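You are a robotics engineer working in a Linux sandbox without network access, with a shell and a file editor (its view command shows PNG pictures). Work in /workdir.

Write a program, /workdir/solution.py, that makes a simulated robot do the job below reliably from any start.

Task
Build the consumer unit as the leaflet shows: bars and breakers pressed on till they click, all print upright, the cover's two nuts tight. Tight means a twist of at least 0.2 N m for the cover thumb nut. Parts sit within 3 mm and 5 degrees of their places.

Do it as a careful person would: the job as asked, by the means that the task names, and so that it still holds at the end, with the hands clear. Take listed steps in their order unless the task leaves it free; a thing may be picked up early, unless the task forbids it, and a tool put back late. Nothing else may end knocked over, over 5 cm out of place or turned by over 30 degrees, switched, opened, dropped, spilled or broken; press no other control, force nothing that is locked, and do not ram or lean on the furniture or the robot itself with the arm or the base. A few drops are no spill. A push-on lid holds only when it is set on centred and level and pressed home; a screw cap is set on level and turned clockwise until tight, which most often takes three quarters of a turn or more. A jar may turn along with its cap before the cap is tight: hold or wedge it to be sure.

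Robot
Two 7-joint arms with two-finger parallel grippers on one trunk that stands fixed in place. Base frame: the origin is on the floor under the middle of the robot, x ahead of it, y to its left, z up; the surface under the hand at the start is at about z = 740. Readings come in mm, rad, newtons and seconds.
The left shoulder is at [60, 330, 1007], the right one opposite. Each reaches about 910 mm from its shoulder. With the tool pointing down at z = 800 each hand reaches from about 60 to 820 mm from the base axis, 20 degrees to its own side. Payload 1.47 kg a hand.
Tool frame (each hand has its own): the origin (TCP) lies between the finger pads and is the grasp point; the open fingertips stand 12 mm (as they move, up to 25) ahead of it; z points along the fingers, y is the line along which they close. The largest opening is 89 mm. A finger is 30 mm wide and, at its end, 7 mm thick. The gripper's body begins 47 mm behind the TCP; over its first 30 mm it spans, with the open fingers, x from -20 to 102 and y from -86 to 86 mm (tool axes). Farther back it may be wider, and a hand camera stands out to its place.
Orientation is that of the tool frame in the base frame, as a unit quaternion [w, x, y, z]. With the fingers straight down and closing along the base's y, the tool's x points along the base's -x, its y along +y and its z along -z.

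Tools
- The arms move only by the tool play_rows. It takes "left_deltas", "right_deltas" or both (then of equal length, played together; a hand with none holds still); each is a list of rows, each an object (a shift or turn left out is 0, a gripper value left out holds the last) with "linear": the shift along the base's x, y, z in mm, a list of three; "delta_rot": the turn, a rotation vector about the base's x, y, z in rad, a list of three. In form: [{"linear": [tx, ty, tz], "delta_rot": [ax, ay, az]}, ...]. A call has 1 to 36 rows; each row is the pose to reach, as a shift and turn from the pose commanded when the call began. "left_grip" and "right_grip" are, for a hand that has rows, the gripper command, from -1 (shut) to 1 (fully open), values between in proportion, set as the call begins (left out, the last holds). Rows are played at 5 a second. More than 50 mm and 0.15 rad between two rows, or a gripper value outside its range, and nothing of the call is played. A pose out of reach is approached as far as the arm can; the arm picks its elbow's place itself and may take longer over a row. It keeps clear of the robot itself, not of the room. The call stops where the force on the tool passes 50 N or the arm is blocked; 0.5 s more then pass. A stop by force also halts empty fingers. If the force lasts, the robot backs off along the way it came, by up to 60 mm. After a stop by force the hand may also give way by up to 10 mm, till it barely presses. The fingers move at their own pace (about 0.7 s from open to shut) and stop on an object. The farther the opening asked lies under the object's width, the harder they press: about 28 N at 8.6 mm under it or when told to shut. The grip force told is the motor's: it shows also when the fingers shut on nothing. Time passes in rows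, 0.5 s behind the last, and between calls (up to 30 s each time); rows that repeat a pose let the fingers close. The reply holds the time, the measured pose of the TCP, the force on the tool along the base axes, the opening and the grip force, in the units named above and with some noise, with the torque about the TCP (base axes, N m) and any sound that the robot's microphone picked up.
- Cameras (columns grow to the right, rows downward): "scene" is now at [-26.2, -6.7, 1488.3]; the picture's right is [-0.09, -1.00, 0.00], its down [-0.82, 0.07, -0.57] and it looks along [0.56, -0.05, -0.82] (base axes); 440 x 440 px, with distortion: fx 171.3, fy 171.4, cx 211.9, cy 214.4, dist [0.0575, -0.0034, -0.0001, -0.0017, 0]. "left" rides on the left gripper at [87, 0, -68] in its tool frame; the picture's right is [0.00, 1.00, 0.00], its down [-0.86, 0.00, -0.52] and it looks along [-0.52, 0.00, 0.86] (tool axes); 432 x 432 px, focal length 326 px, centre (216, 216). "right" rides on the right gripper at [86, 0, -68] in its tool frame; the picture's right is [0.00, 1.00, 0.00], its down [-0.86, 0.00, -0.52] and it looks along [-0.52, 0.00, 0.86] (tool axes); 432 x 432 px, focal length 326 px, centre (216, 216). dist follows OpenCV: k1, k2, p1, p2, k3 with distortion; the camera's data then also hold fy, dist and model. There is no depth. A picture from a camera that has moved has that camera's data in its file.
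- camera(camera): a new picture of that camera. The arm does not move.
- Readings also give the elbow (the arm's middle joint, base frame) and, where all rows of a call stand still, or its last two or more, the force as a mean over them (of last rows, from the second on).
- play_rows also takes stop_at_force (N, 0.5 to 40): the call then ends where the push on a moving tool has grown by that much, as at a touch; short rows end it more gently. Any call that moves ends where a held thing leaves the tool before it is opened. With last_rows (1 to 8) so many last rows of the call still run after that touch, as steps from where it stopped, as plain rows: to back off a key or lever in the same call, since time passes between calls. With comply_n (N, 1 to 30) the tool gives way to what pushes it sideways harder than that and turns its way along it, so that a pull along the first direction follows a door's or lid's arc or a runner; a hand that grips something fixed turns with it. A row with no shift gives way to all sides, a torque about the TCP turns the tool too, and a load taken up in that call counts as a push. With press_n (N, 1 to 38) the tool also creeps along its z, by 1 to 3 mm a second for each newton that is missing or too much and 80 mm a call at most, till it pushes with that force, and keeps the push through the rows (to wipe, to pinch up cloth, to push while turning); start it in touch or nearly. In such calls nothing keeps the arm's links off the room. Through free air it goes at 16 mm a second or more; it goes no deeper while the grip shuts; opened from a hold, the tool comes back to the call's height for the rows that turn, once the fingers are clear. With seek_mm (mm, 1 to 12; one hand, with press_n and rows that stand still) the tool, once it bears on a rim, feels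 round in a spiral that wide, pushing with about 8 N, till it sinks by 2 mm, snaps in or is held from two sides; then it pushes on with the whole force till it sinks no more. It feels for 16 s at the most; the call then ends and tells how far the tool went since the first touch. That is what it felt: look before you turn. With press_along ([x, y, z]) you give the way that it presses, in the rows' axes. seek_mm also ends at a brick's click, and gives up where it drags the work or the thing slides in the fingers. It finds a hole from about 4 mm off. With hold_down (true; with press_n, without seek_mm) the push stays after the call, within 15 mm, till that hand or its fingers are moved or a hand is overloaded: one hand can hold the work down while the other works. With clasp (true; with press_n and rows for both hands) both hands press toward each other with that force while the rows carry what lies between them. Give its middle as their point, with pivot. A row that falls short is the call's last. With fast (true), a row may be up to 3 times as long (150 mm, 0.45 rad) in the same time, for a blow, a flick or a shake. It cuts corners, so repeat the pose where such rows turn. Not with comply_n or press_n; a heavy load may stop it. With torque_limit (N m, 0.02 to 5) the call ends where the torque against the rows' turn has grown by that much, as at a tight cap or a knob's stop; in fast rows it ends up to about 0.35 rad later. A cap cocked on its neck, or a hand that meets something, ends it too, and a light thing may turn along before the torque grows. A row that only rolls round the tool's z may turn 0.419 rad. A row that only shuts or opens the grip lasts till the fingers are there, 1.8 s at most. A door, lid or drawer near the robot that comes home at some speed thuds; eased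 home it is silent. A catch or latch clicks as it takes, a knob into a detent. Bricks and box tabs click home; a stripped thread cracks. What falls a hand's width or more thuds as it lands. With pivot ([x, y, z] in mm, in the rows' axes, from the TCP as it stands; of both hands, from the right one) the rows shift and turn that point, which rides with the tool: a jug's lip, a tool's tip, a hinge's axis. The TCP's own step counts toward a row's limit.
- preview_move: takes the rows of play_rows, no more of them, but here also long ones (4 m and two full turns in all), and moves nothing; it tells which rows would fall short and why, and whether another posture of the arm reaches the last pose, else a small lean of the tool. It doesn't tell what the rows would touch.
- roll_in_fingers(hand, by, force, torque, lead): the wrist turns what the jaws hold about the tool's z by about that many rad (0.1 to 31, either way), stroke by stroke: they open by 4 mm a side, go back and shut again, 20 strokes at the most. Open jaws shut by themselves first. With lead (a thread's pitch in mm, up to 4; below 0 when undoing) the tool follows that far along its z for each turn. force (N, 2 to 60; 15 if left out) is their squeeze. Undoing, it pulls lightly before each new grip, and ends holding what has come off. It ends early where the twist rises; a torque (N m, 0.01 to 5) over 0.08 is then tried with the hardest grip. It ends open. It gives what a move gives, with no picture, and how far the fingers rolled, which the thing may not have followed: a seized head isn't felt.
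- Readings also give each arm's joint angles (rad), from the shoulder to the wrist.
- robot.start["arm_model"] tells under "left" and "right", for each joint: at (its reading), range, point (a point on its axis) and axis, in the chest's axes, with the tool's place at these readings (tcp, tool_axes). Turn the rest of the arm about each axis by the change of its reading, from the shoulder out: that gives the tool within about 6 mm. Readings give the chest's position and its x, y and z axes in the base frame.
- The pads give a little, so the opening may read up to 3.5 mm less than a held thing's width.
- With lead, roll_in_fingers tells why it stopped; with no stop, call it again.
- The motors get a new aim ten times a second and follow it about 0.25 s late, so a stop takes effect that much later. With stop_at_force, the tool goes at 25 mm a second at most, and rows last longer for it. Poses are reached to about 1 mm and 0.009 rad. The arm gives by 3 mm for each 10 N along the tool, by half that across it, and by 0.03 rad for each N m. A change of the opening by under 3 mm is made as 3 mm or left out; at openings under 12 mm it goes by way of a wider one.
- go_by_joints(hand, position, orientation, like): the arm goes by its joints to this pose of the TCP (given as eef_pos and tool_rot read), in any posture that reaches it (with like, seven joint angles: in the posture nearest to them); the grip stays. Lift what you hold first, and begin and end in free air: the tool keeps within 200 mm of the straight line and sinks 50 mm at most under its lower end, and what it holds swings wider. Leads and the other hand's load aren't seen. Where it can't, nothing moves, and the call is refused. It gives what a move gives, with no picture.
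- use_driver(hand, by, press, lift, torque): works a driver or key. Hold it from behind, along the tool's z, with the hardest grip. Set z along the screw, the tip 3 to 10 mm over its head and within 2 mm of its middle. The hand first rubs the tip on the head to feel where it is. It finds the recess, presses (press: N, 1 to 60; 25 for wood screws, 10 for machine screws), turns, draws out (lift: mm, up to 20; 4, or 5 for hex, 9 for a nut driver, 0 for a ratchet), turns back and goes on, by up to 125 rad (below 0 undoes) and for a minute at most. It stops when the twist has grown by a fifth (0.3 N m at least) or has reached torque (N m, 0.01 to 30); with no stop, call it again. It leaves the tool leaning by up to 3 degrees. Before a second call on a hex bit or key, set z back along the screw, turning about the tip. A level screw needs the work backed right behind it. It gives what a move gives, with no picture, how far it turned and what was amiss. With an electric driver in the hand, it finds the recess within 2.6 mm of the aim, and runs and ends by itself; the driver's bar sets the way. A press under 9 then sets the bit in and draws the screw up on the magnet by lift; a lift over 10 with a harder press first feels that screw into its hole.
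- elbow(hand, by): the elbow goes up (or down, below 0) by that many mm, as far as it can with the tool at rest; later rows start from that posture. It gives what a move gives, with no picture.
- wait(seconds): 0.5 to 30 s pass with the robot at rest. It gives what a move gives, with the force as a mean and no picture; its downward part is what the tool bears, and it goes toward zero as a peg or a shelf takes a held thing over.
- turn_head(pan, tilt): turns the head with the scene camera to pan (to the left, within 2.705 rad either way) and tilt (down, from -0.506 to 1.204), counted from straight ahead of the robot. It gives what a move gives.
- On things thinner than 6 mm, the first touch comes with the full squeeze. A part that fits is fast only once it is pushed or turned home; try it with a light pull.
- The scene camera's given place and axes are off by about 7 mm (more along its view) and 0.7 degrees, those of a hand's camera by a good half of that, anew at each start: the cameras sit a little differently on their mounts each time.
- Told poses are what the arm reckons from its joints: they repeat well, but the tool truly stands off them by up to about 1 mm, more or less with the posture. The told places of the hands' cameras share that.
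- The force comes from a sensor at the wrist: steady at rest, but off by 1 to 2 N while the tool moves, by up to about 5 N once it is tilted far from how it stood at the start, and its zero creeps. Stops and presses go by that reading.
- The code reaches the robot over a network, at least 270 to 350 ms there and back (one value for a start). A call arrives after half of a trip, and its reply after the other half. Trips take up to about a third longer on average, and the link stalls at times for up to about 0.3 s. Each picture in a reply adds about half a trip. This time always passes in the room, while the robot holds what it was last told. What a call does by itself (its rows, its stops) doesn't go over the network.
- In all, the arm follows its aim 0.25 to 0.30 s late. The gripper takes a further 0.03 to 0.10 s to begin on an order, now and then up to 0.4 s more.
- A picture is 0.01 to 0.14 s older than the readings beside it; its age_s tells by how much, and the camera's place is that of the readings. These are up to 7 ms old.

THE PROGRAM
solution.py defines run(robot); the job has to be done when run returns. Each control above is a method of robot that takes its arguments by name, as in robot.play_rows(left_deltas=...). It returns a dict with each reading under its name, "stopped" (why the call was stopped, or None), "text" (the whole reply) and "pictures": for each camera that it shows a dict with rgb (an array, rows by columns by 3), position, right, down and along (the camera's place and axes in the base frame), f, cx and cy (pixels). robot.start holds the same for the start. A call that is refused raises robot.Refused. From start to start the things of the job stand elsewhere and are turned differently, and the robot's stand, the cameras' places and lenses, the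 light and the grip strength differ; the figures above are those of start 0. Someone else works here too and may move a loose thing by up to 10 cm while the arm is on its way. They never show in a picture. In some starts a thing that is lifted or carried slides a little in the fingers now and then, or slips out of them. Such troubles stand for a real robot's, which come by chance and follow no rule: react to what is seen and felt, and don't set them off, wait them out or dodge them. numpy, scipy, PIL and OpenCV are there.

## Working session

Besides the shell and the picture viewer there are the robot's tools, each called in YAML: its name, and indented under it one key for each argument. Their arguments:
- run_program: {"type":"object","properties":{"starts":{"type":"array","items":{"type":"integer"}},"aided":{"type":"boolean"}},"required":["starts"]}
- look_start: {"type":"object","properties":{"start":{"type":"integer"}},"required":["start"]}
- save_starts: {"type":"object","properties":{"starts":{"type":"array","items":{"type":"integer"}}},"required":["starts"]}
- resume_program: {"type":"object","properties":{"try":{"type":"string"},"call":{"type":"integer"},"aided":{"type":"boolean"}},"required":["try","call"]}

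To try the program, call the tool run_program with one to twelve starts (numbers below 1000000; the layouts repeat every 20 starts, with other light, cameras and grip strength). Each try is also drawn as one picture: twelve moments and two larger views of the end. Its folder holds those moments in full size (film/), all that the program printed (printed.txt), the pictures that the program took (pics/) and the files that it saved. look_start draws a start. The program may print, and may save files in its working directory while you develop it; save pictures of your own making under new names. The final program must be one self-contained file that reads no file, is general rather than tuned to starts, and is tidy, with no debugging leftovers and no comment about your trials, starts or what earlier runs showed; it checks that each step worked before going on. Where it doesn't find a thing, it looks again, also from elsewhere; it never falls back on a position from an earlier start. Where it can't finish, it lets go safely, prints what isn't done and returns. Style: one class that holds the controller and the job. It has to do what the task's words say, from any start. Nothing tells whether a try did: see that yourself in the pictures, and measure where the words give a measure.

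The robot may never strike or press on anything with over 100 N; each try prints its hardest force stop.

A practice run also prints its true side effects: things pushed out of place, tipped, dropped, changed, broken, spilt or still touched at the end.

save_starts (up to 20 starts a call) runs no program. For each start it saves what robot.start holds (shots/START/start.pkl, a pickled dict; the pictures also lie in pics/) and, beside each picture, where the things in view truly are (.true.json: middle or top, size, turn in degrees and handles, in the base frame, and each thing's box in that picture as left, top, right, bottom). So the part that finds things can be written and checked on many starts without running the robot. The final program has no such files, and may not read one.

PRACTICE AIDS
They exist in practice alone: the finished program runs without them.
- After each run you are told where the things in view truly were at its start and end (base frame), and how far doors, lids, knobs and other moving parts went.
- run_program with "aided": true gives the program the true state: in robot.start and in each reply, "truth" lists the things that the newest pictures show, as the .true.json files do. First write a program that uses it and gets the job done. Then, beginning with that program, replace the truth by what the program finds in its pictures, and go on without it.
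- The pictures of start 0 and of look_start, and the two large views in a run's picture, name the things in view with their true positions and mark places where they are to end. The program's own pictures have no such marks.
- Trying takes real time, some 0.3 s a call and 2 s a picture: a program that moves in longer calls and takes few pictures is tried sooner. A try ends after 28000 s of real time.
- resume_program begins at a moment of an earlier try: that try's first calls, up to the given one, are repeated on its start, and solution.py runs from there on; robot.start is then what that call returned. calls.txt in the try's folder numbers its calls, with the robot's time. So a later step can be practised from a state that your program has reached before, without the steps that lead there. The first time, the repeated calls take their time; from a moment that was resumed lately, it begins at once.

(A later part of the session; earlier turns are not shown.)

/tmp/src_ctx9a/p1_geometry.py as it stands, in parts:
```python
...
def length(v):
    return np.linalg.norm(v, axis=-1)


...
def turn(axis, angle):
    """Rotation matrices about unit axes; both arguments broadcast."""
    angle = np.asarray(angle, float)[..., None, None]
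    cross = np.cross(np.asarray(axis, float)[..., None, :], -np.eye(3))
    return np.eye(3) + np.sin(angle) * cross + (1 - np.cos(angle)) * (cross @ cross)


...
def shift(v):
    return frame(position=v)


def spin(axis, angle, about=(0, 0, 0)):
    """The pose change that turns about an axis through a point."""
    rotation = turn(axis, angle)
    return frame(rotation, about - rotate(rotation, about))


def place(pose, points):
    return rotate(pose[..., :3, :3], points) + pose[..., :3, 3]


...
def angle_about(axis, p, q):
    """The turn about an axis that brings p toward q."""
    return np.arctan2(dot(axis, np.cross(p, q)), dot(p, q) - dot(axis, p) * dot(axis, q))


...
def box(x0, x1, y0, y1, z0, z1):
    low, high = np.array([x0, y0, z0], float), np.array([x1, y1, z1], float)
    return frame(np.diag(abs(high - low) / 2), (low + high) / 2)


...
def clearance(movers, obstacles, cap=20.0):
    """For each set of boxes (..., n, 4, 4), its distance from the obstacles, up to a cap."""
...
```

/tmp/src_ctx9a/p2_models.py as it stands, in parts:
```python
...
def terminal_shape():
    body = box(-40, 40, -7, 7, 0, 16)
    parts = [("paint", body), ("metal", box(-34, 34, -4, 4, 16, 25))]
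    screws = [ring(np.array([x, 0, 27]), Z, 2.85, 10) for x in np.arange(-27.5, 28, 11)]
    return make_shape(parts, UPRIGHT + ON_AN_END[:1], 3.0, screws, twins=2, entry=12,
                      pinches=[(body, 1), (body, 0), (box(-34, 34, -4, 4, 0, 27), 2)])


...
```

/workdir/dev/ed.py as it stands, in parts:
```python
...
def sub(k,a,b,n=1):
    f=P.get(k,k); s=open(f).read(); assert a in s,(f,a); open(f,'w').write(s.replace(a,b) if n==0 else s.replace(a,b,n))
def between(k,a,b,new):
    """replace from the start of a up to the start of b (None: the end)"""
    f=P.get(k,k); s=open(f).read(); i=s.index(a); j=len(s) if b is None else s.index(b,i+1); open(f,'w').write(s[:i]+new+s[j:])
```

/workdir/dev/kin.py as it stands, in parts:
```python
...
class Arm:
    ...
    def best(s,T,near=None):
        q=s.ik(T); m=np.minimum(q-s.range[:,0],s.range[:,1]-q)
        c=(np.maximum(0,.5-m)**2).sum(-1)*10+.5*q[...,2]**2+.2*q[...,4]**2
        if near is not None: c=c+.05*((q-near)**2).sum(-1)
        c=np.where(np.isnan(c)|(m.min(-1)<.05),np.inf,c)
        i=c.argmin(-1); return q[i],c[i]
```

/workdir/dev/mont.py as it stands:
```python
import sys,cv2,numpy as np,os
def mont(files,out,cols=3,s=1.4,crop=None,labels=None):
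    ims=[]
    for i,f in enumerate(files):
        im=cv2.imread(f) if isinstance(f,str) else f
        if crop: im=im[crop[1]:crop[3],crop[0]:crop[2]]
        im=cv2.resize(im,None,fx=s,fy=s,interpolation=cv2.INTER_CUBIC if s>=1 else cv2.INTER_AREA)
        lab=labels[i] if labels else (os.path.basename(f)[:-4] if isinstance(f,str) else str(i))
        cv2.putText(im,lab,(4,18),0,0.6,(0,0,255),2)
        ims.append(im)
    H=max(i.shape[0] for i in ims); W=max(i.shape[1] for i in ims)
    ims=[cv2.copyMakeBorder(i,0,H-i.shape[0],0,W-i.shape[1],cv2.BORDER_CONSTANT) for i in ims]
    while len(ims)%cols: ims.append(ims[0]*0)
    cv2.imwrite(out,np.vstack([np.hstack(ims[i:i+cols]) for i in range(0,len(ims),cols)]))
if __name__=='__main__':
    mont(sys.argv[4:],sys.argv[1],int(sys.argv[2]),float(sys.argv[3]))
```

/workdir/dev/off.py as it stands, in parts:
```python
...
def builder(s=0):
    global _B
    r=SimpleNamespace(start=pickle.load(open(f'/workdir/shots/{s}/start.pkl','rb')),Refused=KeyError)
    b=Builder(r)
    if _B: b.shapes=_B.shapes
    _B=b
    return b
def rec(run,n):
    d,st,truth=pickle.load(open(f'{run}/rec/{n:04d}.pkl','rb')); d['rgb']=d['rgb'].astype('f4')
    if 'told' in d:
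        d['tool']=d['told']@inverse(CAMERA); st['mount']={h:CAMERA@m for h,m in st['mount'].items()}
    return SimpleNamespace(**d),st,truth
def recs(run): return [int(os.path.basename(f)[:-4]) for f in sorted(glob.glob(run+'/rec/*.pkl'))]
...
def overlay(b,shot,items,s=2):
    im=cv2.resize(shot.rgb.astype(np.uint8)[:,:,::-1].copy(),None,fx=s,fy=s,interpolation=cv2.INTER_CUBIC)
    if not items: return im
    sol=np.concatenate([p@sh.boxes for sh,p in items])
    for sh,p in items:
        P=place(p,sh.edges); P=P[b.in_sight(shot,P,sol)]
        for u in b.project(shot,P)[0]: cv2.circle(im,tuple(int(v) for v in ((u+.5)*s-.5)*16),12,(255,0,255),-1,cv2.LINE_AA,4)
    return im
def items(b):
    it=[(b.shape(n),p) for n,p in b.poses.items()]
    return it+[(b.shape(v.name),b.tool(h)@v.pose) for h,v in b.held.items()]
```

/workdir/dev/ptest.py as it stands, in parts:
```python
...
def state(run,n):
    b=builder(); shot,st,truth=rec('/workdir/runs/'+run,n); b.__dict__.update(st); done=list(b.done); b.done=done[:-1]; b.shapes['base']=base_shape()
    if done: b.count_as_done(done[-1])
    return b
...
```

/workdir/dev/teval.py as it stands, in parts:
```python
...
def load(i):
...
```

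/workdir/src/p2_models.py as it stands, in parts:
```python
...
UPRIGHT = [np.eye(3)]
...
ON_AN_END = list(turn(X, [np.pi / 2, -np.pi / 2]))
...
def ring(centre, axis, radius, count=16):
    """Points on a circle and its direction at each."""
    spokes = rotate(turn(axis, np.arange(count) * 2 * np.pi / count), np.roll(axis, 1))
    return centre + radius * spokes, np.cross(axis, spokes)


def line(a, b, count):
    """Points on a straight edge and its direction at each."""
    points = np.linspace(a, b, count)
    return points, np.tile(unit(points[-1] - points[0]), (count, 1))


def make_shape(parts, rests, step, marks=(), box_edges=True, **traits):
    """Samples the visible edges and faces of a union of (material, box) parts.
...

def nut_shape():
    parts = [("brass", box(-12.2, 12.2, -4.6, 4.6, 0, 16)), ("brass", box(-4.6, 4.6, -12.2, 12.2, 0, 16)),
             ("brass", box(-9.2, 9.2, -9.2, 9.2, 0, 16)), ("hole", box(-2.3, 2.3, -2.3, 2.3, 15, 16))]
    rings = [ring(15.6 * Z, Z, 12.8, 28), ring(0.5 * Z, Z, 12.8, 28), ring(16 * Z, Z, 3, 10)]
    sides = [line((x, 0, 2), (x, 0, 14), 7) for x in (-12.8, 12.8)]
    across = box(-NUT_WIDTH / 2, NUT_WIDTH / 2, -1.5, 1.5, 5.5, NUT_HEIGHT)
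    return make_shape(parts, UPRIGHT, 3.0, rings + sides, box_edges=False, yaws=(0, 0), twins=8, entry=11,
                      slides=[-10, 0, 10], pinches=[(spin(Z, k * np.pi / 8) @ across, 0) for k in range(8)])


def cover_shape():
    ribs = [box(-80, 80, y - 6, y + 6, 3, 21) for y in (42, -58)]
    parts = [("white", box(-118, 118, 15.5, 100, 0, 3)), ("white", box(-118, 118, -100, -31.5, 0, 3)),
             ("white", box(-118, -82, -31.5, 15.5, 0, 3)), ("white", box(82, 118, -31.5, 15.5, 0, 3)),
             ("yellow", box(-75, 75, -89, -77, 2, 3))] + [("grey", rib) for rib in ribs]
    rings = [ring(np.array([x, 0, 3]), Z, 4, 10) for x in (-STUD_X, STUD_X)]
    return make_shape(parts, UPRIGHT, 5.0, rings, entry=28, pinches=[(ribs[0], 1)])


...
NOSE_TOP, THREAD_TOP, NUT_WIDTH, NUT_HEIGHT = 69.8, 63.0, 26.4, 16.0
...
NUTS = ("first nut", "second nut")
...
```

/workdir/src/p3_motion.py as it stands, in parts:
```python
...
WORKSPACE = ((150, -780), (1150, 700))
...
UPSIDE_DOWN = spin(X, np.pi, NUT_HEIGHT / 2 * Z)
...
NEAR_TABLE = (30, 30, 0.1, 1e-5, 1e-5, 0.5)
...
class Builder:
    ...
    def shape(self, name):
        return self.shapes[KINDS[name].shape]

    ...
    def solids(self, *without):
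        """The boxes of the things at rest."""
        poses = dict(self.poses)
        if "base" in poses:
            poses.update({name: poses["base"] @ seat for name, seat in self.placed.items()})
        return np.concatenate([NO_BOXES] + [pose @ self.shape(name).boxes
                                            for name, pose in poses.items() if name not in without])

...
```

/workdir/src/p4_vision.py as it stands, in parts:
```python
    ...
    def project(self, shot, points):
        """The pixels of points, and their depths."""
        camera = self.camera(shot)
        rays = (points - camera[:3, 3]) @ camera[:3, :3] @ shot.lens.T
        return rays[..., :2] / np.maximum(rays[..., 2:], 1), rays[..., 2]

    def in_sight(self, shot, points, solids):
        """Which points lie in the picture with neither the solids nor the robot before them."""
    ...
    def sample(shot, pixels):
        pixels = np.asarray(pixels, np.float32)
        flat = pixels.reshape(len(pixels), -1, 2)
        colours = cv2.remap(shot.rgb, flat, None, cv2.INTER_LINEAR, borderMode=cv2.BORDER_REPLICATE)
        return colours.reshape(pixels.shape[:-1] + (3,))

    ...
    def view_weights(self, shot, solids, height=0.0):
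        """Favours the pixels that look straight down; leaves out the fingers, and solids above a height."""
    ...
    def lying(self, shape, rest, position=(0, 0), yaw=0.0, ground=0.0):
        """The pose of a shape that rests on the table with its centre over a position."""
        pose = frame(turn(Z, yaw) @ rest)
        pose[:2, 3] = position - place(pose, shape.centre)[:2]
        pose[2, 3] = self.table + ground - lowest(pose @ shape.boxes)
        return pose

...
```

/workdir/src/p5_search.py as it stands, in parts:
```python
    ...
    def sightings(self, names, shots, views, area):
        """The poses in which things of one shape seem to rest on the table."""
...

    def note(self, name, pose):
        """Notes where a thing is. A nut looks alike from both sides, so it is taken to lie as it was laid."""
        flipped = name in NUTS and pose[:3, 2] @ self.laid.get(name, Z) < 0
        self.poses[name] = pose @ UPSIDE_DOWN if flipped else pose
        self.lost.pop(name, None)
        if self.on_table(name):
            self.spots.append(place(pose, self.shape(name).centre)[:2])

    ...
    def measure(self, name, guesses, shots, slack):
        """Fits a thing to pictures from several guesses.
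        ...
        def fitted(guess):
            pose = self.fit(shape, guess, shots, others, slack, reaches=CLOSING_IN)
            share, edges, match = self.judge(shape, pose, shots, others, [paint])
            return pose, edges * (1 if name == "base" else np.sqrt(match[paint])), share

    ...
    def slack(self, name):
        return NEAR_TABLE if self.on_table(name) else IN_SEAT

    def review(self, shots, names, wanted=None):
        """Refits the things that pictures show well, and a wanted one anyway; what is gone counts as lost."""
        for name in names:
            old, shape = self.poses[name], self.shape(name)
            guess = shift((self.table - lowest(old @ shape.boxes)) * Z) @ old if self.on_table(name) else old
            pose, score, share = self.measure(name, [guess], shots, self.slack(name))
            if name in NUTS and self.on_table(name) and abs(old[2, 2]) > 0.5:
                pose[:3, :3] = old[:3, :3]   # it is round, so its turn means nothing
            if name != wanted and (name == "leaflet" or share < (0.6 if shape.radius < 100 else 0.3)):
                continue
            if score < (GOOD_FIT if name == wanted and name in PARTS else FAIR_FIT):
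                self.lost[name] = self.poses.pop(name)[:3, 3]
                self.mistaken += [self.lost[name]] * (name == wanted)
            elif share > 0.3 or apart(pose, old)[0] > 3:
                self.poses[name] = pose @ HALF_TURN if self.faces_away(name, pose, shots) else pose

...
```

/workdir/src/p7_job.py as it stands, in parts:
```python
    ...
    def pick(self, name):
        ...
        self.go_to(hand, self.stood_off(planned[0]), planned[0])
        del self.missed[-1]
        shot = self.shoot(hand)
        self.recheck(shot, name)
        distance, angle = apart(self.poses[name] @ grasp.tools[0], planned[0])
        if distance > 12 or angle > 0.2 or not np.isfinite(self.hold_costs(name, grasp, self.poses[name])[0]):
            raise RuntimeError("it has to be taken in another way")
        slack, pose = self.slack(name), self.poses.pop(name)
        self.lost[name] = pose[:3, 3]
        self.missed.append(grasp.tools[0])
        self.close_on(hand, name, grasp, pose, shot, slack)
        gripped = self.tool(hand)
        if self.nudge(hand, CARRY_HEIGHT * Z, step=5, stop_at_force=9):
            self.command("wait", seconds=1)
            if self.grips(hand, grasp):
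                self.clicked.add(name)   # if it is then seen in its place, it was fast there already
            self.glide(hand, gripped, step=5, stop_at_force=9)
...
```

```bash
cd /workdir/dev; cat > /tmp/t1.py <<'E'
import sys; sys.path.insert(0,'/workdir/dev')
from ptest import *
for run,n in (('034_start172',128),('034_start172',144),('034_start172',258),('034_start172',275),('034_start172',88),('034_start174',104),('034_start174',126),('034_start174',181)):
    try: b=state(run,n)
    except Exception as e: print(run,n,e); continue
    shot,st,truth=rec('/workdir/runs/'+run,n); name='first nut'
    p=b.poses[name]
    q=p@spin(Z,np.arctan2(-p[2,0],p[2,1]))
    for g in (p,q):
        r=b.measure(name,[g],[shot],b.slack(name)); print(run,n,'x up %.2f z up %.2f'%(g[2,0],g[2,2]),'score %.2f share %.2f'%r[1:],place(r[0],8*Z),[t['centre'] for t in truth if 'nut' in t['name']])
E
python /tmp/t1.py; ls ../runs/034_start174/rec | tr '\n' ' '; grep -n "_FIT" ../src/p3* | head
```

```text
034_start172 128 x up 1.00 z up 0.00 score 0.30 share 1.00 [506.8   42.88 751.26] [[673.0, -320.0, 748.0], [509.0, 43.0, 753.0]]
034_start172 128 x up -0.00 z up 0.00 score 0.21 share 1.00 [506.2   43.18 751.26] [[673.0, -320.0, 748.0], [509.0, 43.0, 753.0]]
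034_start172 144 x up -1.00 z up 0.00 score 0.44 share 1.00 [506.48  42.81 751.26] [[673.0, -320.0, 748.0], [509.0, 43.0, 753.0]]
034_start172 144 x up -0.00 z up 0.00 score 0.43 share 1.00 [506.36  42.73 751.26] [[673.0, -320.0, 748.0], [509.0, 43.0, 753.0]]
034_start172 258 x up 1.00 z up 0.00 score 0.21 share 1.00 [505.85  43.03 751.27] [[673.0, -320.0, 748.0], [509.0, 43.0, 753.0]]
034_start172 258 x up -0.00 z up 0.00 score 0.19 share 1.00 [505.81  42.89 751.27] [[673.0, -320.0, 748.0], [509.0, 43.0, 753.0]]
034_start172 275 x up 1.00 z up -0.00 score 0.61 share 1.00 [506.61  43.48 751.26] [[673.0, -320.0, 748.0], [509.0, 43.0, 753.0]]
034_start172 275 x up -0.00 z up -0.00 score 0.58 share 1.00 [506.62  43.53 751.26] [[673.0, -320.0, 748.0], [509.0, 43.0, 753.0]]
034_start172 88 x up -0.75 z up -0.05 score 0.76 share 1.00 [509.34  61.09 751.57] [[673.0, -320.0, 748.0], [509.0, 61.0, 753.0]]
034_start172 88 x up 0.00 z up -0.05 score 0.70 share 1.00 [508.63  60.91 752.64] [[673.0, -320.0, 748.0], [509.0, 61.0, 753.0]]
034_start174 104 [Errno 2] No such file or directory: '/workdir/runs/034_start174/rec/0104.pkl'
034_start174 126 [Errno 2] No such file or directory: '/workdir/runs/034_start174/rec/0126.pkl'
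034_start174 181 [Errno 2] No such file or directory: '/workdir/runs/034_start174/rec/0181.pkl'
0004.pkl 0007.pkl 0010.pkl 0013.pkl 0017.pkl 0020.pkl 0023.pkl 0026.pkl 0029.pkl 0033.pkl 0038.pkl 0042.pkl 0046.pkl 0049.pkl 0052.pkl 0056.pkl 0061.pkl 0066.pkl 0069.pkl 0074.pkl 0077.pkl 0081.pkl 0086.pkl 0094.pkl 0097.pkl 0101.pkl 0105.pkl 0109.pkl 0117.pkl 0120.pkl 0123.pkl 0127.pkl 0132.pkl 0135.pkl 0138.pkl 0141.pkl 0145.pkl 0148.pkl 0151.pkl 0154.pkl 0158.pkl 0162.pkl 0170.pkl 0174.pkl 0178.pkl 0182.pkl 0186.pkl 0189.pkl 0193.pkl 0197.pkl 0205.pkl 0208.pkl 0212.pkl 0216.pkl 0221.pkl 0224.pkl 0227.pkl 0230.pkl 0234.pkl 0237.pkl 0240.pkl 0243.pkl 0247.pkl 0252.pkl 0255.pkl 0258.pkl 0263.pkl 26:CLEAR_FIT, GOOD_FIT, FAIR_FIT, POOR_FIT = 0.6, 0.45, 0.3, 0.2
27:ROUGH_FIT = 0.08   # enough while the cameras are not yet calibrated
```

```bash
cd /workdir/dev; cat > /tmp/t2.py <<'E'
import sys; sys.path.insert(0,'/workdir/dev')
from ptest import *
ims=[]
for run,n in (('034_start172',128),('034_start172',144),('034_start172',258),('034_start172',88)):
    b=state(run,n); shot,st,truth=rec('/workdir/runs/'+run,n); name='first nut'
    p=b.measure(name,[b.poses[name]],[shot],b.slack(name))[0]
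    u=b.project(shot,place(p,8*Z))[0]*4
    for it in ([],[(b.shape(name),p)]):
        im=overlay(b,shot,it,4); x,y=int(u[0]),int(u[1]); im=cv2.copyMakeBorder(im,200,200,200,200,0)
        ims.append(im[y+40:y+360,x+40:x+360])
cv2.imwrite('/tmp/m.png',np.vstack([np.hstack(ims[0::2]),np.hstack(ims[1::2])]))
E
python /tmp/t2.py
```

```text
(no output)
```

View /tmp/m.png

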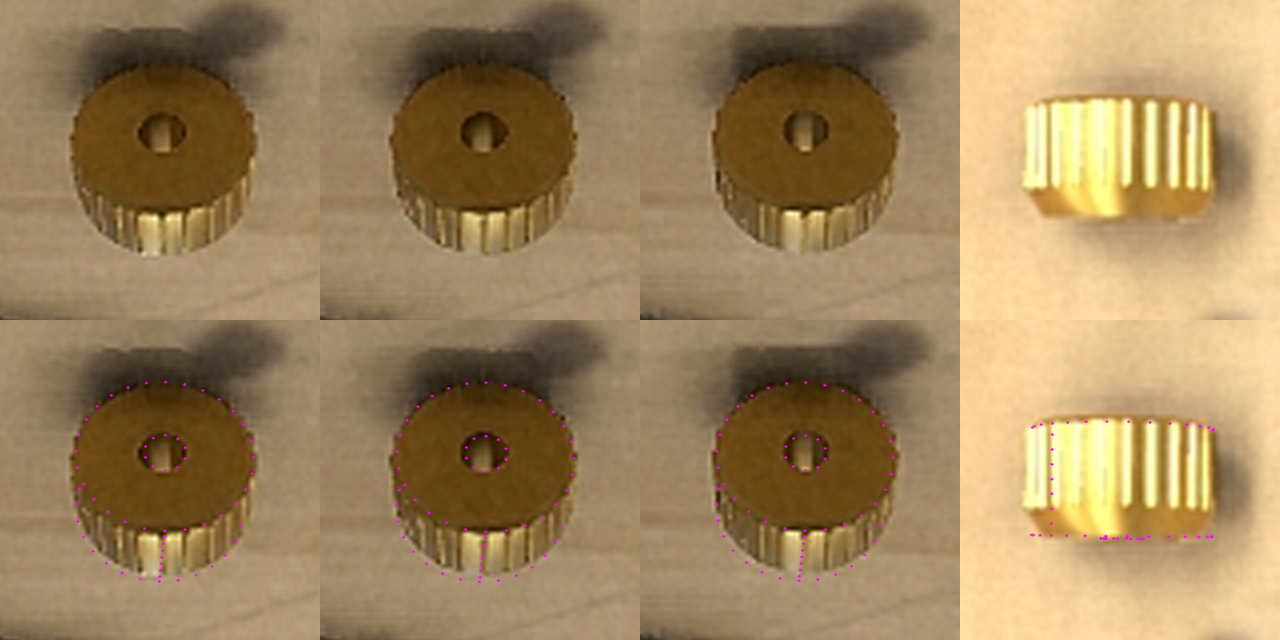

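```bash
cd /workdir/dev; cat > /tmp/t3.py <<'E'
import sys; sys.path.insert(0,'/workdir/dev')
from off import *
import random
b=builder(); cases=[]
for run in sorted(glob.glob('/workdir/runs/03[0-4]_*')+glob.glob('/workdir/runs/029_*')+glob.glob('/workdir/runs/028_start1[23][026]')):
    if not os.path.isdir(run+'/rec'): continue
    own=[]
    for n in recs(run):
        shot,st,truth=rec(run,n)
        if not st.get('calibrated') or not truth or 'base' not in st['poses']: continue
        b.mount=st['mount']; b.gains=st['gains']; b.table=st['table']
        for t in truth:
            if 'nut' in t['name'] and t['centre'][2]<755:
                c=np.array(t['centre']); u,d=b.project(shot,c)
                if d<420 and (u>30).all() and (u<400).all() and b.in_sight(shot,c[None]+14*Z,st['poses']['base']@b.shapes['base'].boxes)[0]: own.append((run,n,c,t['tilt'],d))
    up=[c for c in own if c[3]<5]; other=[c for c in own if c[3]>=5]
    near=[c for c in up if c[4]<260]; far=[c for c in up if c[4]>=260]
    random.seed(0); cases+=random.sample(near,min(3,len(near)))+random.sample(far,min(3,len(far)))+other
pickle.dump(cases,open('/tmp/nutcases.pkl','wb'))
from collections import Counter
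print(Counter((c[3],c[4]<260) for c in cases))
E
time python /tmp/t3.py
```

```text
Counter({(0, np.False_): 118, (90, np.False_): 107, (0, np.True_): 97, (90, np.True_): 56, (180, np.True_): 8, (180, np.False_): 6, (5, np.True_): 2, (1, np.True_): 1, (4, np.True_): 1})
real	0m22.813s
user	0m6.860s
sys	0m4.751s
```

```bash
cd /workdir/dev; cat > /tmp/t4.py <<'E'
import sys; sys.path.insert(0,'/workdir/dev')
from off import *
b=builder(); cases=pickle.load(open('/tmp/nutcases.pkl','rb')); name='first nut'
ims=[]
for run,n,c,tilt,d in [c for c in cases if c[3]==180][:14:2]+[c for c in cases if c[3]==0 and c[4]<260][:42:6]+[c for c in cases if c[3]==90 and c[4]<260][:56:8]:
    shot,st,truth=rec(run,n); b.mount=st['mount']; u=b.project(shot,c)[0]; s=220*d/326/42
    M=np.array([[s,0,110-s*u[0]],[0,s,110-s*u[1]]]); ims.append(cv2.warpAffine(shot.rgb.astype(np.uint8)[:,:,::-1].copy(),M,(220,220),flags=cv2.INTER_CUBIC))
cv2.imwrite('/tmp/m.png',np.vstack([np.hstack(ims[i:i+7]) for i in (0,7,14)]))
E
python /tmp/t4.py
```

```text
(no output)
```

View /tmp/m.png

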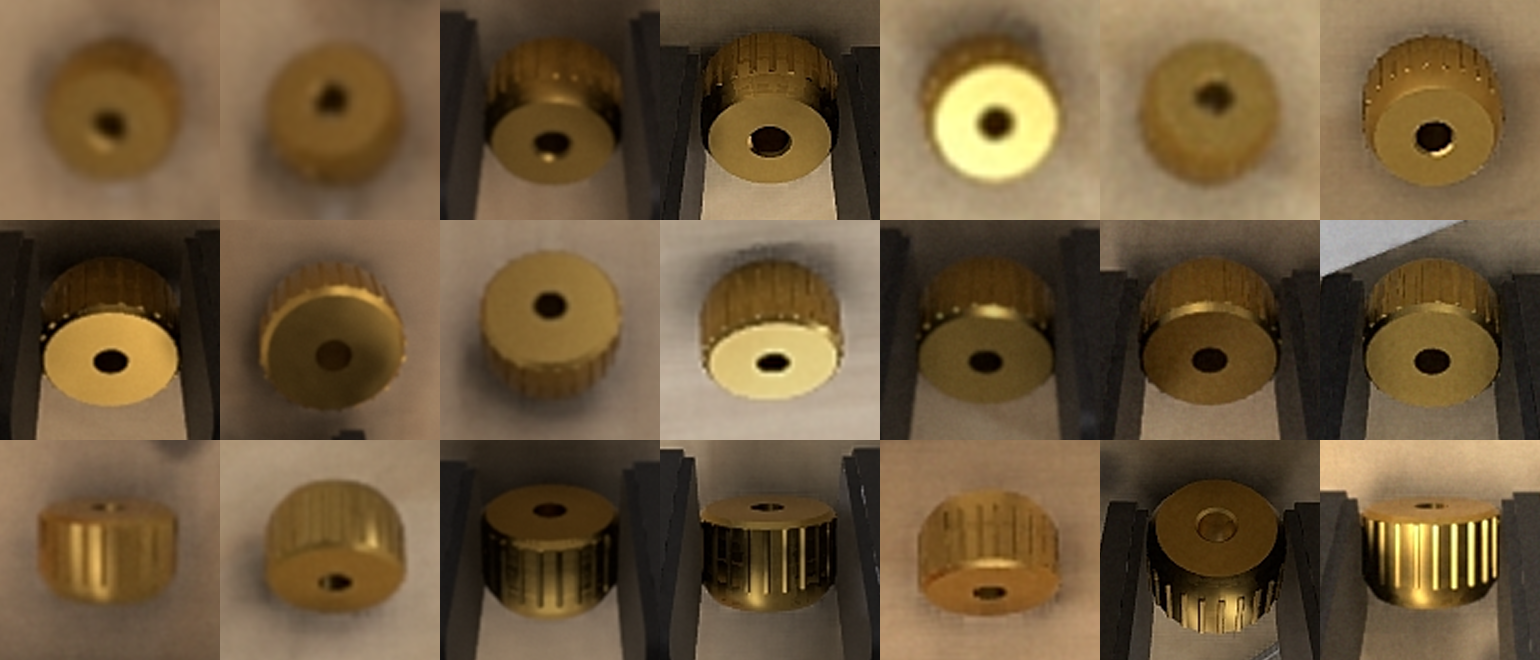

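```bash
cd /workdir/dev; cat > /tmp/t5.py <<'E'
import sys; sys.path.insert(0,'/workdir/dev')
from off import *
b=builder(); cases=pickle.load(open('/tmp/nutcases.pkl','rb')); name='first nut'
def new(r_top=12.6,z_top=15.6,z_mid=4.6,r_mid=12.9,r_low=11.0,low_hole=True):
    parts = [("brass", box(-12.2, 12.2, -4.6, 4.6, 4, 16)), ("brass", box(-4.6, 4.6, -12.2, 12.2, 4, 16)),
             ("brass", box(-9.2, 9.2, -9.2, 9.2, 4, 16)), ("brass", box(-10.2, 10.2, -4, 4, 0, 4)), ("brass", box(-4, 4, -10.2, 10.2, 0, 4)), ("brass", box(-7.8, 7.8, -7.8, 7.8, 0, 4)),
             ("hole", box(-2.3, 2.3, -2.3, 2.3, 15, 16)), ("hole", box(-2.3, 2.3, -2.3, 2.3, 0, 1))]
    rings = [ring(z_top * Z, Z, r_top, 28), ring(0 * Z, Z, r_low, 28), ring(16 * Z, Z, 3, 10)]+[ring(0*Z,Z,3,10)]*low_hole
    if z_mid: rings.append(ring(z_mid*Z,Z,r_mid,20))
    sides = [line((x, 0, 6), (x, 0, 14), 5) for x in (-12.8, 12.8)]
    return make_shape(parts, UPRIGHT, 3.0, rings + sides, box_edges=False, yaws=(0, 0), twins=8, entry=11)
models={'old':nut_shape(),'new':new(),'nomid':new(z_mid=0),'r12.2':new(r_top=12.2,z_top=16)}
res={k:[] for k in models}
for run,n,c,tilt,d in cases[int(os.environ.get('H',0))::2]:
    shot,st,truth=rec(run,n); b.mount=st['mount']; b.gains=st['gains']; b.table=st['table']; b.poses={'base':st['poses']['base']}; b.held={}
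    for k,sh in models.items():
        b.shapes['nut']=sh
        if tilt==90:
            g=[b.lying(sh,ON_AN_END[0],c[:2],y) for y in np.arange(16)*np.pi/8]
            p,s,_=b.measure(name,g,[shot],NEAR_TABLE); yaw=angle_about(Z,X,p[:3,0])
            p2,s2,_=b.measure(name,[b.lying(sh,ON_AN_END[0],c[:2],yaw+np.pi)],[shot],NEAR_TABLE)
        else:
            g=[b.lying(sh,r,c[:2]) for r in (np.eye(3),turn(X,np.pi))][::1 if tilt<90 else -1]
            p,s,_=b.measure(name,g[:1],[shot],NEAR_TABLE); p2,s2,_=b.measure(name,g[1:],[shot],NEAR_TABLE)
        res[k].append((90*round(tilt/90),d<260,s,s2,length((place(p,8*Z)-c)[:2])))
for k,r in res.items():
    r=np.array(r)
    for tilt in (0,90,180):
        for near in (1,0):
            q=r[(r[:,0]==tilt)&(r[:,1]==near)]
            if len(q): print(k,tilt,'near' if near else 'far ',len(q),'score min/10/50',np.percentile(q[:,2],[0,10,50]),'margin min/10/50',np.percentile(q[:,2]-q[:,3],[0,10,50]),'err 50/90',np.percentile(q[:,4],[50,90]))
E
(H=0 python /tmp/t5.py > /tmp/h1.txt 2>&1 &); H=1 python /tmp/t5.py > /tmp/h2.txt 2>&1; sleep 8; cat /tmp/h1.txt; echo; cat /tmp/h2.txt
```

```text
old 0 near 41 score min/10/50 [0.   0.59 0.66] margin min/10/50 [-0.1  -0.06  0.01] err 50/90 [0.81 1.62]
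old 0 far  70 score min/10/50 [0.09 0.66 0.78] margin min/10/50 [-0.04 -0.01  0.02] err 50/90 [0.96 2.5 ]
old 90 near 29 score min/10/50 [0.42 0.57 0.69] margin min/10/50 [-0.03  0.    0.04] err 50/90 [1.38 3.15]
old 90 far  52 score min/10/50 [0.63 0.7  0.76] margin min/10/50 [-0.    0.01  0.03] err 50/90 [0.98 2.13]
old 180 near 4 score min/10/50 [0.4  0.44 0.53] margin min/10/50 [-0.16 -0.14 -0.06] err 50/90 [0.97 1.06]
old 180 far  2 score min/10/50 [0.54 0.55 0.62] margin min/10/50 [-0.03 -0.03 -0.02] err 50/90 [1.48 2.17]
new 0 near 41 score min/10/50 [0.   0.61 0.66] margin min/10/50 [0.   0.12 0.19] err 50/90 [0.66 1.41]
new 0 far  70 score min/10/50 [0.07 0.74 0.8 ] margin min/10/50 [-0.06  0.06  0.14] err 50/90 [0.95 2.44]
new 90 near 29 score min/10/50 [0.31 0.52 0.67] margin min/10/50 [-0.02  0.    0.11] err 50/90 [1.06 2.52]
new 90 far  52 score min/10/50 [0.61 0.69 0.79] margin min/10/50 [0.01 0.05 0.13] err 50/90 [0.9  2.15]
new 180 near 4 score min/10/50 [0.71 0.72 0.78] margin min/10/50 [-0.01  0.04  0.19] err 50/90 [0.75 0.97]
new 180 far  2 score min/10/50 [0.74 0.75 0.79] margin min/10/50 [0.01 0.03 0.11] err 50/90 [0.57 0.96]
nomid 0 near 41 score min/10/50 [0.   0.64 0.71] margin min/10/50 [0.   0.15 0.23] err 50/90 [0.69 1.4 ]
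nomid 0 far  70 score min/10/50 [0.08 0.76 0.83] margin min/10/50 [-0.06  0.06  0.14] err 50/90 [1.02 2.47]
nomid 90 near 29 score min/10/50 [0.35 0.53 0.75] margin min/10/50 [-0.04  0.01  0.09] err 50/90 [0.9  3.15]
nomid 90 far  52 score min/10/50 [0.64 0.71 0.83] margin min/10/50 [0.01 0.02 0.11] err 50/90 [0.92 2.  ]
nomid 180 near 4 score min/10/50 [0.76 0.78 0.83] margin min/10/50 [0.07 0.12 0.24] err 50/90 [0.73 0.96]
nomid 180 far  2 score min/10/50 [0.85 0.86 0.87] margin min/10/50 [0.18 0.19 0.24] err 50/90 [0.54 0.85]
r12.2 0 near 41 score min/10/50 [0.   0.64 0.74] margin min/10/50 [0.   0.15 0.27] err 50/90 [0.71 1.44]
r12.2 0 far  70 score min/10/50 [0.09 0.73 0.8 ] margin min/10/50 [-0.04  0.07  0.15] err 50/90 [0.98 2.54]
r12.2 90 near 29 score min/10/50 [0.29 0.53 0.7 ] margin min/10/50 [-0.05  0.    0.11] err 50/90 [1.19 2.59]
r12.2 90 far  52 score min/10/50 [0.66 0.69 0.79] margin min/10/50 [0.01 0.04 0.1 ] err 50/90 [0.96 2.11]
r12.2 180 near 4 score min/10/50 [0.72 0.73 0.77] margin min/10/50 [0.04 0.08 0.18] err 50/90 [0.82 0.95]
r12.2 180 far  2 score min/10/50 [0.76 0.77 0.79] margin min/10/50 [0.07 0.08 0.12] err 50/90 [0.54 0.9 ]

old 0 near 60 score min/10/50 [0.23 0.56 0.69] margin min/10/50 [-0.08 -0.05  0.03] err 50/90 [0.75 1.73]
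old 0 far  48 score min/10/50 [0.08 0.73 0.8 ] margin min/10/50 [-0.11 -0.03  0.02] err 50/90 [1.03 2.62]
old 90 near 27 score min/10/50 [0.54 0.6  0.68] margin min/10/50 [-0.04  0.01  0.05] err 50/90 [1.18 2.21]
old 90 far  55 score min/10/50 [0.6  0.64 0.76] margin min/10/50 [-0.12  0.    0.03] err 50/90 [1.04 1.91]
old 180 near 4 score min/10/50 [0.4  0.45 0.59] margin min/10/50 [-0.03 -0.03 -0.01] err 50/90 [1.34 1.85]
old 180 far  4 score min/10/50 [0.5  0.56 0.7 ] margin min/10/50 [-0.06 -0.06 -0.03] err 50/90 [0.97 1.59]
new 0 near 60 score min/10/50 [0.23 0.57 0.68] margin min/10/50 [-0.11  0.09  0.2 ] err 50/90 [0.78 1.41]
new 0 far  48 score min/10/50 [0.07 0.72 0.82] margin min/10/50 [-0.15  0.04  0.12] err 50/90 [1.   2.48]
new 90 near 27 score min/10/50 [0.52 0.56 0.7 ] margin min/10/50 [0.   0.02 0.15] err 50/90 [1.12 1.95]
new 90 far  55 score min/10/50 [0.56 0.7  0.81] margin min/10/50 [-0.07  0.03  0.14] err 50/90 [0.9  1.97]
new 180 near 4 score min/10/50 [0.75 0.75 0.77] margin min/10/50 [0.11 0.13 0.19] err 50/90 [1.04 1.13]
new 180 far  4 score min/10/50 [0.75 0.75 0.76] margin min/10/50 [-0.01 -0.01  0.01] err 50/90 [0.62 1.03]
nomid 0 near 60 score min/10/50 [0.26 0.62 0.7 ] margin min/10/50 [-0.15  0.11  0.21] err 50/90 [0.76 1.36]
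nomid 0 far  48 score min/10/50 [0.08 0.74 0.83] margin min/10/50 [-0.15  0.01  0.11] err 50/90 [1.09 2.43]
nomid 90 near 27 score min/10/50 [0.52 0.59 0.74] margin min/10/50 [0.01 0.03 0.13] err 50/90 [1.24 2.05]
nomid 90 far  55 score min/10/50 [0.56 0.74 0.83] margin min/10/50 [0.01 0.05 0.12] err 50/90 [0.92 1.76]
nomid 180 near 4 score min/10/50 [0.76 0.77 0.8 ] margin min/10/50 [0.09 0.12 0.21] err 50/90 [1.02 1.11]
nomid 180 far  4 score min/10/50 [0.78 0.79 0.8 ] margin min/10/50 [0.07 0.07 0.09] err 50/90 [0.61 1.08]
r12.2 0 near 60 score min/10/50 [0.26 0.6  0.72] margin min/10/50 [-0.1   0.15  0.24] err 50/90 [0.74 1.44]
r12.2 0 far  48 score min/10/50 [0.08 0.71 0.82] margin min/10/50 [-0.15  0.04  0.12] err 50/90 [1.05 2.42]
r12.2 90 near 27 score min/10/50 [0.51 0.58 0.71] margin min/10/50 [0.   0.06 0.14] err 50/90 [1.15 1.78]
r12.2 90 far  55 score min/10/50 [0.54 0.68 0.8 ] margin min/10/50 [-0.02  0.03  0.11] err 50/90 [0.99 2.14]
r12.2 180 near 4 score min/10/50 [0.75 0.75 0.76] margin min/10/50 [0.1  0.1  0.16] err 50/90 [1.02 1.18]
r12.2 180 far  4 score min/10/50 [0.73 0.73 0.76] margin min/10/50 [-0.01 -0.01  0.03] err 50/90 [0.62 1.06]
```

```bash
cd /workdir; cp -r src /tmp/src_before_cone; grep -n "laid\b\|UPSIDE_DOWN\|echoes" src/*; sed -n 1,60p src/p3*; cat dev/ed.py
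```

```text
src/p2_models.py:41:    turned on the table; `twins`, in how many turns it fits its place; `echoes`, the shifts
src/p2_models.py:89:        **{"slides": [0], "yaws": (-np.pi, np.pi), "twins": 1, "echoes": (), "whole": False, **traits},
src/p2_models.py:113:    return make_shape(parts, UPRIGHT + ON_AN_END[:1], 3.0, screws, twins=2, echoes=(-11, 11), entry=12,
src/p2_models.py:120:    return make_shape([("paint", body)] + teeth, UPRIGHT + ON_AN_END[:1], 3.0, twins=2, echoes=(-9, 9), entry=12,
src/p3_motion.py:9:UPSIDE_DOWN = spin(X, np.pi, NUT_HEIGHT / 2 * Z)
src/p3_motion.py:47:        self.laid = {}      # which way the tops of parts faced when they were put down
src/p3_motion.py:243:                self.laid.pop(held.name, None)
src/p4_vision.py:163:        """The pictures laid onto a level plane: their colours, and their edges by doubled angle."""
src/p5_search.py:98:        """Notes where a thing is. A nut looks alike from both sides, so it is taken to lie as it was laid."""
src/p5_search.py:99:        flipped = name in NUTS and pose[:3, 2] @ self.laid.get(name, Z) < 0
src/p5_search.py:100:        self.poses[name] = pose @ UPSIDE_DOWN if flipped else pose
src/p5_search.py:256:        echoes = [fitted(best[0] @ shift(x * X)) for x in shape.echoes]
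src/p5_search.py:257:        return max([best] + [fit for fit in echoes if fit[1] > max(best[1] + 0.07, GOOD_FIT)], key=lambda fit: fit[1])
src/p7_job.py:108:        self.lost[name], self.laid[name] = pose[:3, 3], pose[:3, 2]
src/p7_job.py:163:            self.mistook(held, UPSIDE_DOWN)

# ---------------------------------------------------------------- the robot and the job

TABLE = 740.0
CAMERA = frame(turn(Y, -0.543) @ turn(Z, np.pi / 2), (86.3, 0, -67.4))
WORKSPACE = ((150, -780), (1150, 700))
SURVEYS = ((0, 0, 0.0), (-20, 60, 0.3), (-50, -70, 0.05), (30, 110, -0.15))   # shifts of the viewpoints, and lean
HALF_TURN = spin(Z, np.pi)
UPSIDE_DOWN = spin(X, np.pi, NUT_HEIGHT / 2 * Z)
NO_BOXES = np.zeros((0, 4, 4))
STAND_OFF = 76.0      # from this far back, the camera looks straight at what is to be gripped
CARRY_HEIGHT = 92.0   # above the table, this clears everything but the leaflet
HAND_OVER_COST = 2.5
GIVE = 0.25           # mm that a hand gives way sideways for each newton
TIGHT = 0.26          # N m; what the nuts need, and a margin for the reading
STROKE = 1.36         # how far the fingers can turn a nut without meeting the modules

# How far a pose may be off, along and about three axes, when it is fitted to a picture.
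ON_TABLE = (30, 30, 1e-3, 1e-5, 1e-5, 0.5)
NEAR_TABLE = (30, 30, 0.1, 1e-5, 1e-5, 0.5)
IN_HAND = (8, 0.03, 8, 0.001, 0.25, 0.001)
IN_SEAT = (2, 2, 5, 0.1, 0.1, 0.05)
IN_THE_AIR = (5, 5, 5, 0.1, 0.1, 0.1)
TUMBLED = (10, 10, 10, 0.3, 0.3, 0.3)
CLOSING_IN = (8, 5, 3, 2, 2)   # pixels within which edges are sought, round by round
CLEAR_FIT, GOOD_FIT, FAIR_FIT, POOR_FIT = 0.6, 0.45, 0.3, 0.2
ROUGH_FIT = 0.08   # enough while the cameras are not yet calibrated


class Builder:
    """Drives both arms through the job. A step that fails raises RuntimeError."""

    def __init__(self, robot):
        self.robot, self.state = robot, robot.start
        self.arms = {hand: self.read_arm(robot.start, hand) for hand in HANDS}
        self.shapes = {
            "single": module_shape(17.6), "double": module_shape(35.6), "terminal": terminal_shape(),
            "busbar": busbar_shape(), "nut": nut_shape(), "cover": cover_shape(),
            "base": base_shape(), "leaflet": leaflet_shape()}
        self.table = TABLE
        self.mount = {hand: CAMERA for hand in HANDS}       # each camera's pose on its gripper
        self.gains = {hand: np.ones(3) for hand in HANDS}   # each camera's white balance
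        self.poses = {}     # the things that rest on the table
        self.held = {}      # hand -> name, pose in the tool's frame, grasp
        self.lost = {}      # where things were before they went missing
        self.placed = {}    # parts that are in their places but not yet fast -> their poses in the base's frame
        self.laid = {}      # which way the tops of parts faced when they were put down
        self.done = []
        self.missed = []    # grasps that have failed on the present part
        self.drawn_to = []  # places toward which the present part has been drawn
        self.calibrated = False
        self.spots = []     # places where the table has been seen to carry something
        self.ruled_out = []   # places where a search has found nothing
        self.mistaken = []    # places where a part has proved not to be when the hand came for it
        self.surveys = itertools.cycle(SURVEYS)
        self.clicked = set()
        self.unsure = False   # whether it is time to look everything over
        self.random = np.random.default_rng(0)

    # ------------------------------------------------------------ the arms' model
import glob
P={k:glob.glob(f'/workdir/src/p{k}*')[0] for k in range(1,8)}
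def sub(k,a,b,n=1):
    f=P.get(k,k); s=open(f).read(); assert a in s,(f,a); open(f,'w').write(s.replace(a,b) if n==0 else s.replace(a,b,n))
def between(k,a,b,new):
    """replace from the start of a up to the start of b (None: the end)"""
    f=P.get(k,k); s=open(f).read(); i=s.index(a); j=len(s) if b is None else s.index(b,i+1); open(f,'w').write(s[:i]+new+s[j:])
```

```bash
cd /workdir/dev; cat > /tmp/e.py <<'E'
import sys; sys.path.insert(0,'/workdir/dev')
from ed import *
between(2,'def nut_shape():','def cover_shape():','''def nut_shape():
    """A knurled drum with a short cone underneath."""
    parts = [("brass", box(-12.2, 12.2, -4.6, 4.6, 4, 16)), ("brass", box(-4.6, 4.6, -12.2, 12.2, 4, 16)),
             ("brass", box(-9.2, 9.2, -9.2, 9.2, 4, 16)), ("brass", box(-7.8, 7.8, -7.8, 7.8, 0, 4))]
    parts += [("hole", box(-2.3, 2.3, -2.3, 2.3, z, z + 1)) for z in (0, 15)]
    rings = [ring(15.8 * Z, Z, 12.4, 28), ring(0 * Z, Z, 11, 28), ring(16 * Z, Z, 3, 10), ring(0 * Z, Z, 3, 10)]
    sides = [line((x, 0, 6), (x, 0, 14), 5) for x in (-12.8, 12.8)]
    across = box(-NUT_WIDTH / 2, NUT_WIDTH / 2, -1.5, 1.5, 5.5, NUT_HEIGHT)
    return make_shape(parts, UPRIGHT, 3.0, rings + sides, box_edges=False, yaws=(0, 0), twins=8, entry=11,
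                      echoes=[UPSIDE_DOWN], slides=[-10, 0, 10],
                      pinches=[(spin(Z, k * np.pi / 8) @ across, 0) for k in range(8)])


''')
sub(2,'''`echoes`, the shifts
    along x after which it looks much the same;''','''`echoes`, the changes
    of pose after which it looks much the same;''')
sub(2,'''twins=2, echoes=(-11, 11), entry=12,
                      pinches=[(body, 1), (body, 0),''','''twins=2, entry=12, echoes=shift([11 * X, -11 * X]),
                      pinches=[(body, 1), (body, 0),''')
sub(2,'''twins=2, echoes=(-9, 9), entry=12,
                      pinches=[(body, 1), (box(-76''','''twins=2, entry=12,
                      echoes=shift([9 * X, -9 * X]), pinches=[(body, 1), (box(-76''')
sub(3,'''        self.laid = {}      # which way the tops of parts faced when they were put down
''','')
sub(3,'''                self.laid.pop(held.name, None)
''','')
between(5,'    def note(self, name, pose):','        self.lost.pop(name, None)','''    def note(self, name, pose):
        self.poses[name] = pose
''')
sub(5,'fitted(best[0] @ shift(x * X)) for x in shape.echoes','fitted(best[0] @ echo) for echo in shape.echoes')
sub(5,'and abs(old[2, 2]) > 0.5:','and old[2, 2] * pose[2, 2] > 0.5:')
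sub(7,'self.lost[name], self.laid[name] = pose[:3, 3], pose[:3, 2]','self.lost[name] = pose[:3, 3]')
E
python /tmp/e.py; sed -n 225,262p ../src/p3*; cat > /tmp/t6.py <<'E'
# initial detection of the nuts, old against new model; false flips in the close views
import sys; sys.path.insert(0,'/workdir/dev')
from off import *
import re
src=open('/tmp/src_before_cone/p2_models.py').read(); exec(src[src.index('def nut_shape'):src.index('def cover_shape')].replace('nut_shape','old_nut'))
b=builder(); models={'old':old_nut(),'new':nut_shape()}
runs=[r for r in sorted(glob.glob('/workdir/runs/03[0-4]_*')+glob.glob('/workdir/runs/02[579]_*')) if os.path.isdir(r+'/rec') and recs(r) and recs(r)[0]<10][int(os.environ['H'])::2]
for run in runs:
    ns=recs(run); 
    try: st=next(s for n in ns[:40] if (s:=rec(run,n)[1]).get('calibrated') and len(s['poses'])>5)
    except StopIteration: continue
    R=[rec(run,n) for n in ns[:8]]; shots=[r[0] for r in R]; T={tuple(t['centre']) for r in R for t in r[2] if 'nut' in t['name']}
    b.mount=st['mount']; b.gains=st['gains']; b.table=st['table']; b.held={}; out=[]
    for k,sh in models.items():
        b.shapes['nut']=sh; b.poses={n:p for n,p in st['poses'].items() if n not in NUTS}
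        area=np.array(WORKSPACE,float); weights=[b.view_weights(s,b.solids()) for s in shots]
        views=functools.cache(functools.partial(b.overhead,shots,weights,area))
        S=b.sightings(list(NUTS),shots,views,area)
        true=[max([s.scores[NUTS[0]] for s in S if length(s.pose[:2,3]-c[:2])<5],default=0) for c in T]
        false=max([s.scores[NUTS[0]] for s in S if min(length(s.pose[:2,3]-c[:2]) for c in T)>15 and clearance(s.boxes,b.solids())>-2.5],default=0)
        out.append('%s true %s false %.2f'%(k,np.array(true),false))
    print(run[-12:],' | '.join(out),flush=True)
E
(H=0 python /tmp/t6.py > /tmp/h1.txt 2>&1 &); H=1 python /tmp/t6.py > /tmp/h2.txt 2>&1; sleep 8; cat /tmp/h1.txt /tmp/h2.txt
```

```text
    @staticmethod
    def grip(hand, opening):
        return {hand + "_grip": float(np.clip(2 * opening / FULL_OPENING - 1, -1, 1))}

    def open_to(self, hand, opening):
        self.nudge(hand, (0, 0, 0), **self.grip(hand, opening))

    def grips(self, hand, grasp):
        """Whether the fingers stand at a grasp's width, less what the pads give."""
        return abs(self.width(hand) - grasp.widths[0] + 1) < 3

    def check_grips(self):
        """Raises if a part has left the fingers, and notes where to look for it."""
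        for hand, held in list(self.held.items()):
            if self.width(hand) < 3:
                self.lost[held.name] = self.tool(hand)[:3, 3]
                del self.held[hand]
                raise RuntimeError("it slipped out of the fingers")

    def route(self, hand, goal):
        """Postures by way of which the arm gets to a goal clear of everything."""
        start, limits = self.joints(hand), self.arms[hand].limits
        obstacles = np.concatenate([self.obstacles(), self.arm_boxes(OTHER[hand], self.joints(OTHER[hand]))])

        def room(postures):
            return clearance(self.arm_boxes(hand, postures), obstacles, 20)

        def clear(a, b):
            path = np.linspace(a, b, int(abs(b - a).max() / 0.05) + 3)
            allowed = np.minimum(ends[0] + 40 * length(path - start), ends[1] + 40 * length(path - goal))
            return (room(path) > np.minimum(allowed, 18) - 2).all()

        ends = room(np.array([start, goal]))
        if ends[1] < 1:
            raise RuntimeError("there is no room for the arm")
        if clear(start, goal):
            return [goal]
/025_start82 old true [0.73 0.67] false 0.04 | new true [0.75 0.69] false 0.04
/025_start85 old true [0.89 0.8 ] false 0.42 | new true [0.86 0.81] false 0.25
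/025_start88 old true [0.77 0.8 ] false 0.11 | new true [0.86 0.85] false 0.25
/025_start93 old true [0.89 0.82] false 0.12 | new true [0.86 0.85] false 0.14
/025_start96 old true [0.76 0.83] false 0.31 | new true [0.87 0.85] false 0.38
/025_start98 old true [0.79 0.84] false 0.05 | new true [0.83 0.85] false 0.03
027_start113 old true [0.85 0.82] false 0.16 | new true [0.83 0.84] false 0.16
/027_start87 old true [0.75 0.78] false 0.21 | new true [0.81 0.83] false 0.23
/027_start99 old true [0.76 0.72] false 0.06 | new true [0.77 0.81] false 0.04
029_start141 old true [0.75 0.68] false 0.05 | new true [0.81 0.82] false 0.05
029_start143 old true [0.75 0.73] false 0.04 | new true [0.8  0.81] false 0.03
029_start145 old true [0.84 0.81] false 0.11 | new true [0.86 0.84] false 0.31
030_start151 old true [0.79 0.78] false 0.29 | new true [0.84 0.84] false 0.28
030_start153 old true [0.77 0.81] false 0.14 | new true [0.81 0.81] false 0.11
030_start155 old true [0.78 0.89] false 0.35 | new true [0.78 0.86] false 0.33
030_start157 old true [0.74 0.71] false 0.04 | new true [0.79 0.79] false 0.04
030_start159 old true [0.65 0.67] false 0.54 | new true [0.7  0.74] false 0.06
030_start161 old true [0.78 0.71] false 0.16 | new true [0.85 0.82] false 0.16
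031_start163 old true [0.68 0.75] false 0.15 | new true [0.76 0.77] false 0.05
031_start165 old true [0.84 0.78] false 0.43 | new true [0.86 0.82] false 0.27
031_start167 old true [0.73 0.76] false 0.36 | new true [0.77 0.8 ] false 0.40
031_start169 old true [0.5  0.69] false 0.11 | new true [0.51 0.72] false 0.12
031_start171 old true [0.68 0.58] false 0.36 | new true [0.74 0.65] false 0.36
032_start164 old true [0.71 0.76] false 0.04 | new true [0.76 0.86] false 0.04
032_start166 old true [0.85 0.79] false 0.04 | new true [0.85 0.83] false 0.04
032_start171 old true [0.64 0.65] false 0.35 | new true [0.73 0.73] false 0.35
034_start173 old true [0.8 0.8] false 0.14 | new true [0.82 0.84] false 0.10
034_start175 old true [0.71 0.84] false 0.33 | new true [0.73 0.81] false 0.28
/025_start83 old true [0.67 0.71] false 0.05 | new true [0.67 0.67] false 0.04
/025_start87 old true [0.75 0.79] false 0.25 | new true [0.78 0.82] false 0.28
/025_start89 old true [0.74 0.76] false 0.04 | new true [0.85 0.82] false 0.04
/025_start94 old true [0.84 0.89] false 0.14 | new true [0.81 0.84] false 0.05
/025_start97 old true [0.65 0.75] false 0.08 | new true [0.57 0.58] false 0.06
/025_start99 old true [0.73 0.71] false 0.05 | new true [0.82 0.78] false 0.04
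/027_start66 old true [0.78 0.71] false 0.05 | new true [0.78 0.76] false 0.04
/027_start93 old true [0.81 0.8 ] false 0.15 | new true [0.83 0.82] false 0.12
029_start140 old true [0.83 0.75] false 0.04 | new true [0.84 0.84] false 0.04
029_start142 old true [0.76 0.83] false 0.03 | new true [0.79 0.82] false 0.03
029_start144 old true [0.79 0.74] false 0.04 | new true [0.81 0.88] false 0.04
030_start150 old true [0.69 0.79] false 0.13 | new true [0.71 0.79] false 0.03
030_start152 old true [0.75 0.75] false 0.30 | new true [0.81 0.84] false 0.29
030_start154 old true [0.88 0.86] false 0.04 | new true [0.81 0.81] false 0.22
030_start156 old true [0.75 0.82] false 0.30 | new true [0.85 0.83] false 0.20
030_start158 old true [0.74 0.86] false 0.04 | new true [0.83 0.87] false 0.04
030_start160 old true [0.84 0.76] false 0.03 | new true [0.82 0.84] false 0.03
031_start162 old true [0.82 0.81] false 0.08 | new true [0.82 0.78] false 0.03
031_start164 old true [0.79 0.72] false 0.05 | new true [0.83 0.9 ] false 0.04
031_start166 old true [0.83 0.79] false 0.04 | new true [0.84 0.86] false 0.04
031_start168 old true [0.79 0.8 ] false 0.08 | new true [0.85 0.83] false 0.09
031_start170 old true [0.81 0.82] false 0.06 | new true [0.85 0.82] false 0.04
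032_start163 old true [0.63 0.75] false 0.18 | new true [0.72 0.75] false 0.19
032_start165 old true [0.85 0.76] false 0.11 | new true [0.83 0.82] false 0.26
032_start170 old true [0.77 0.84] false 0.06 | new true [0.83 0.8 ] false 0.04
034_start172 old true [0.75 0.77] false 0.37 | new true [0.79 0.83] false 0.35
034_start174 old true [0.85 0.86] false 0.24 | new true [0.81 0.83] false 0.30
```

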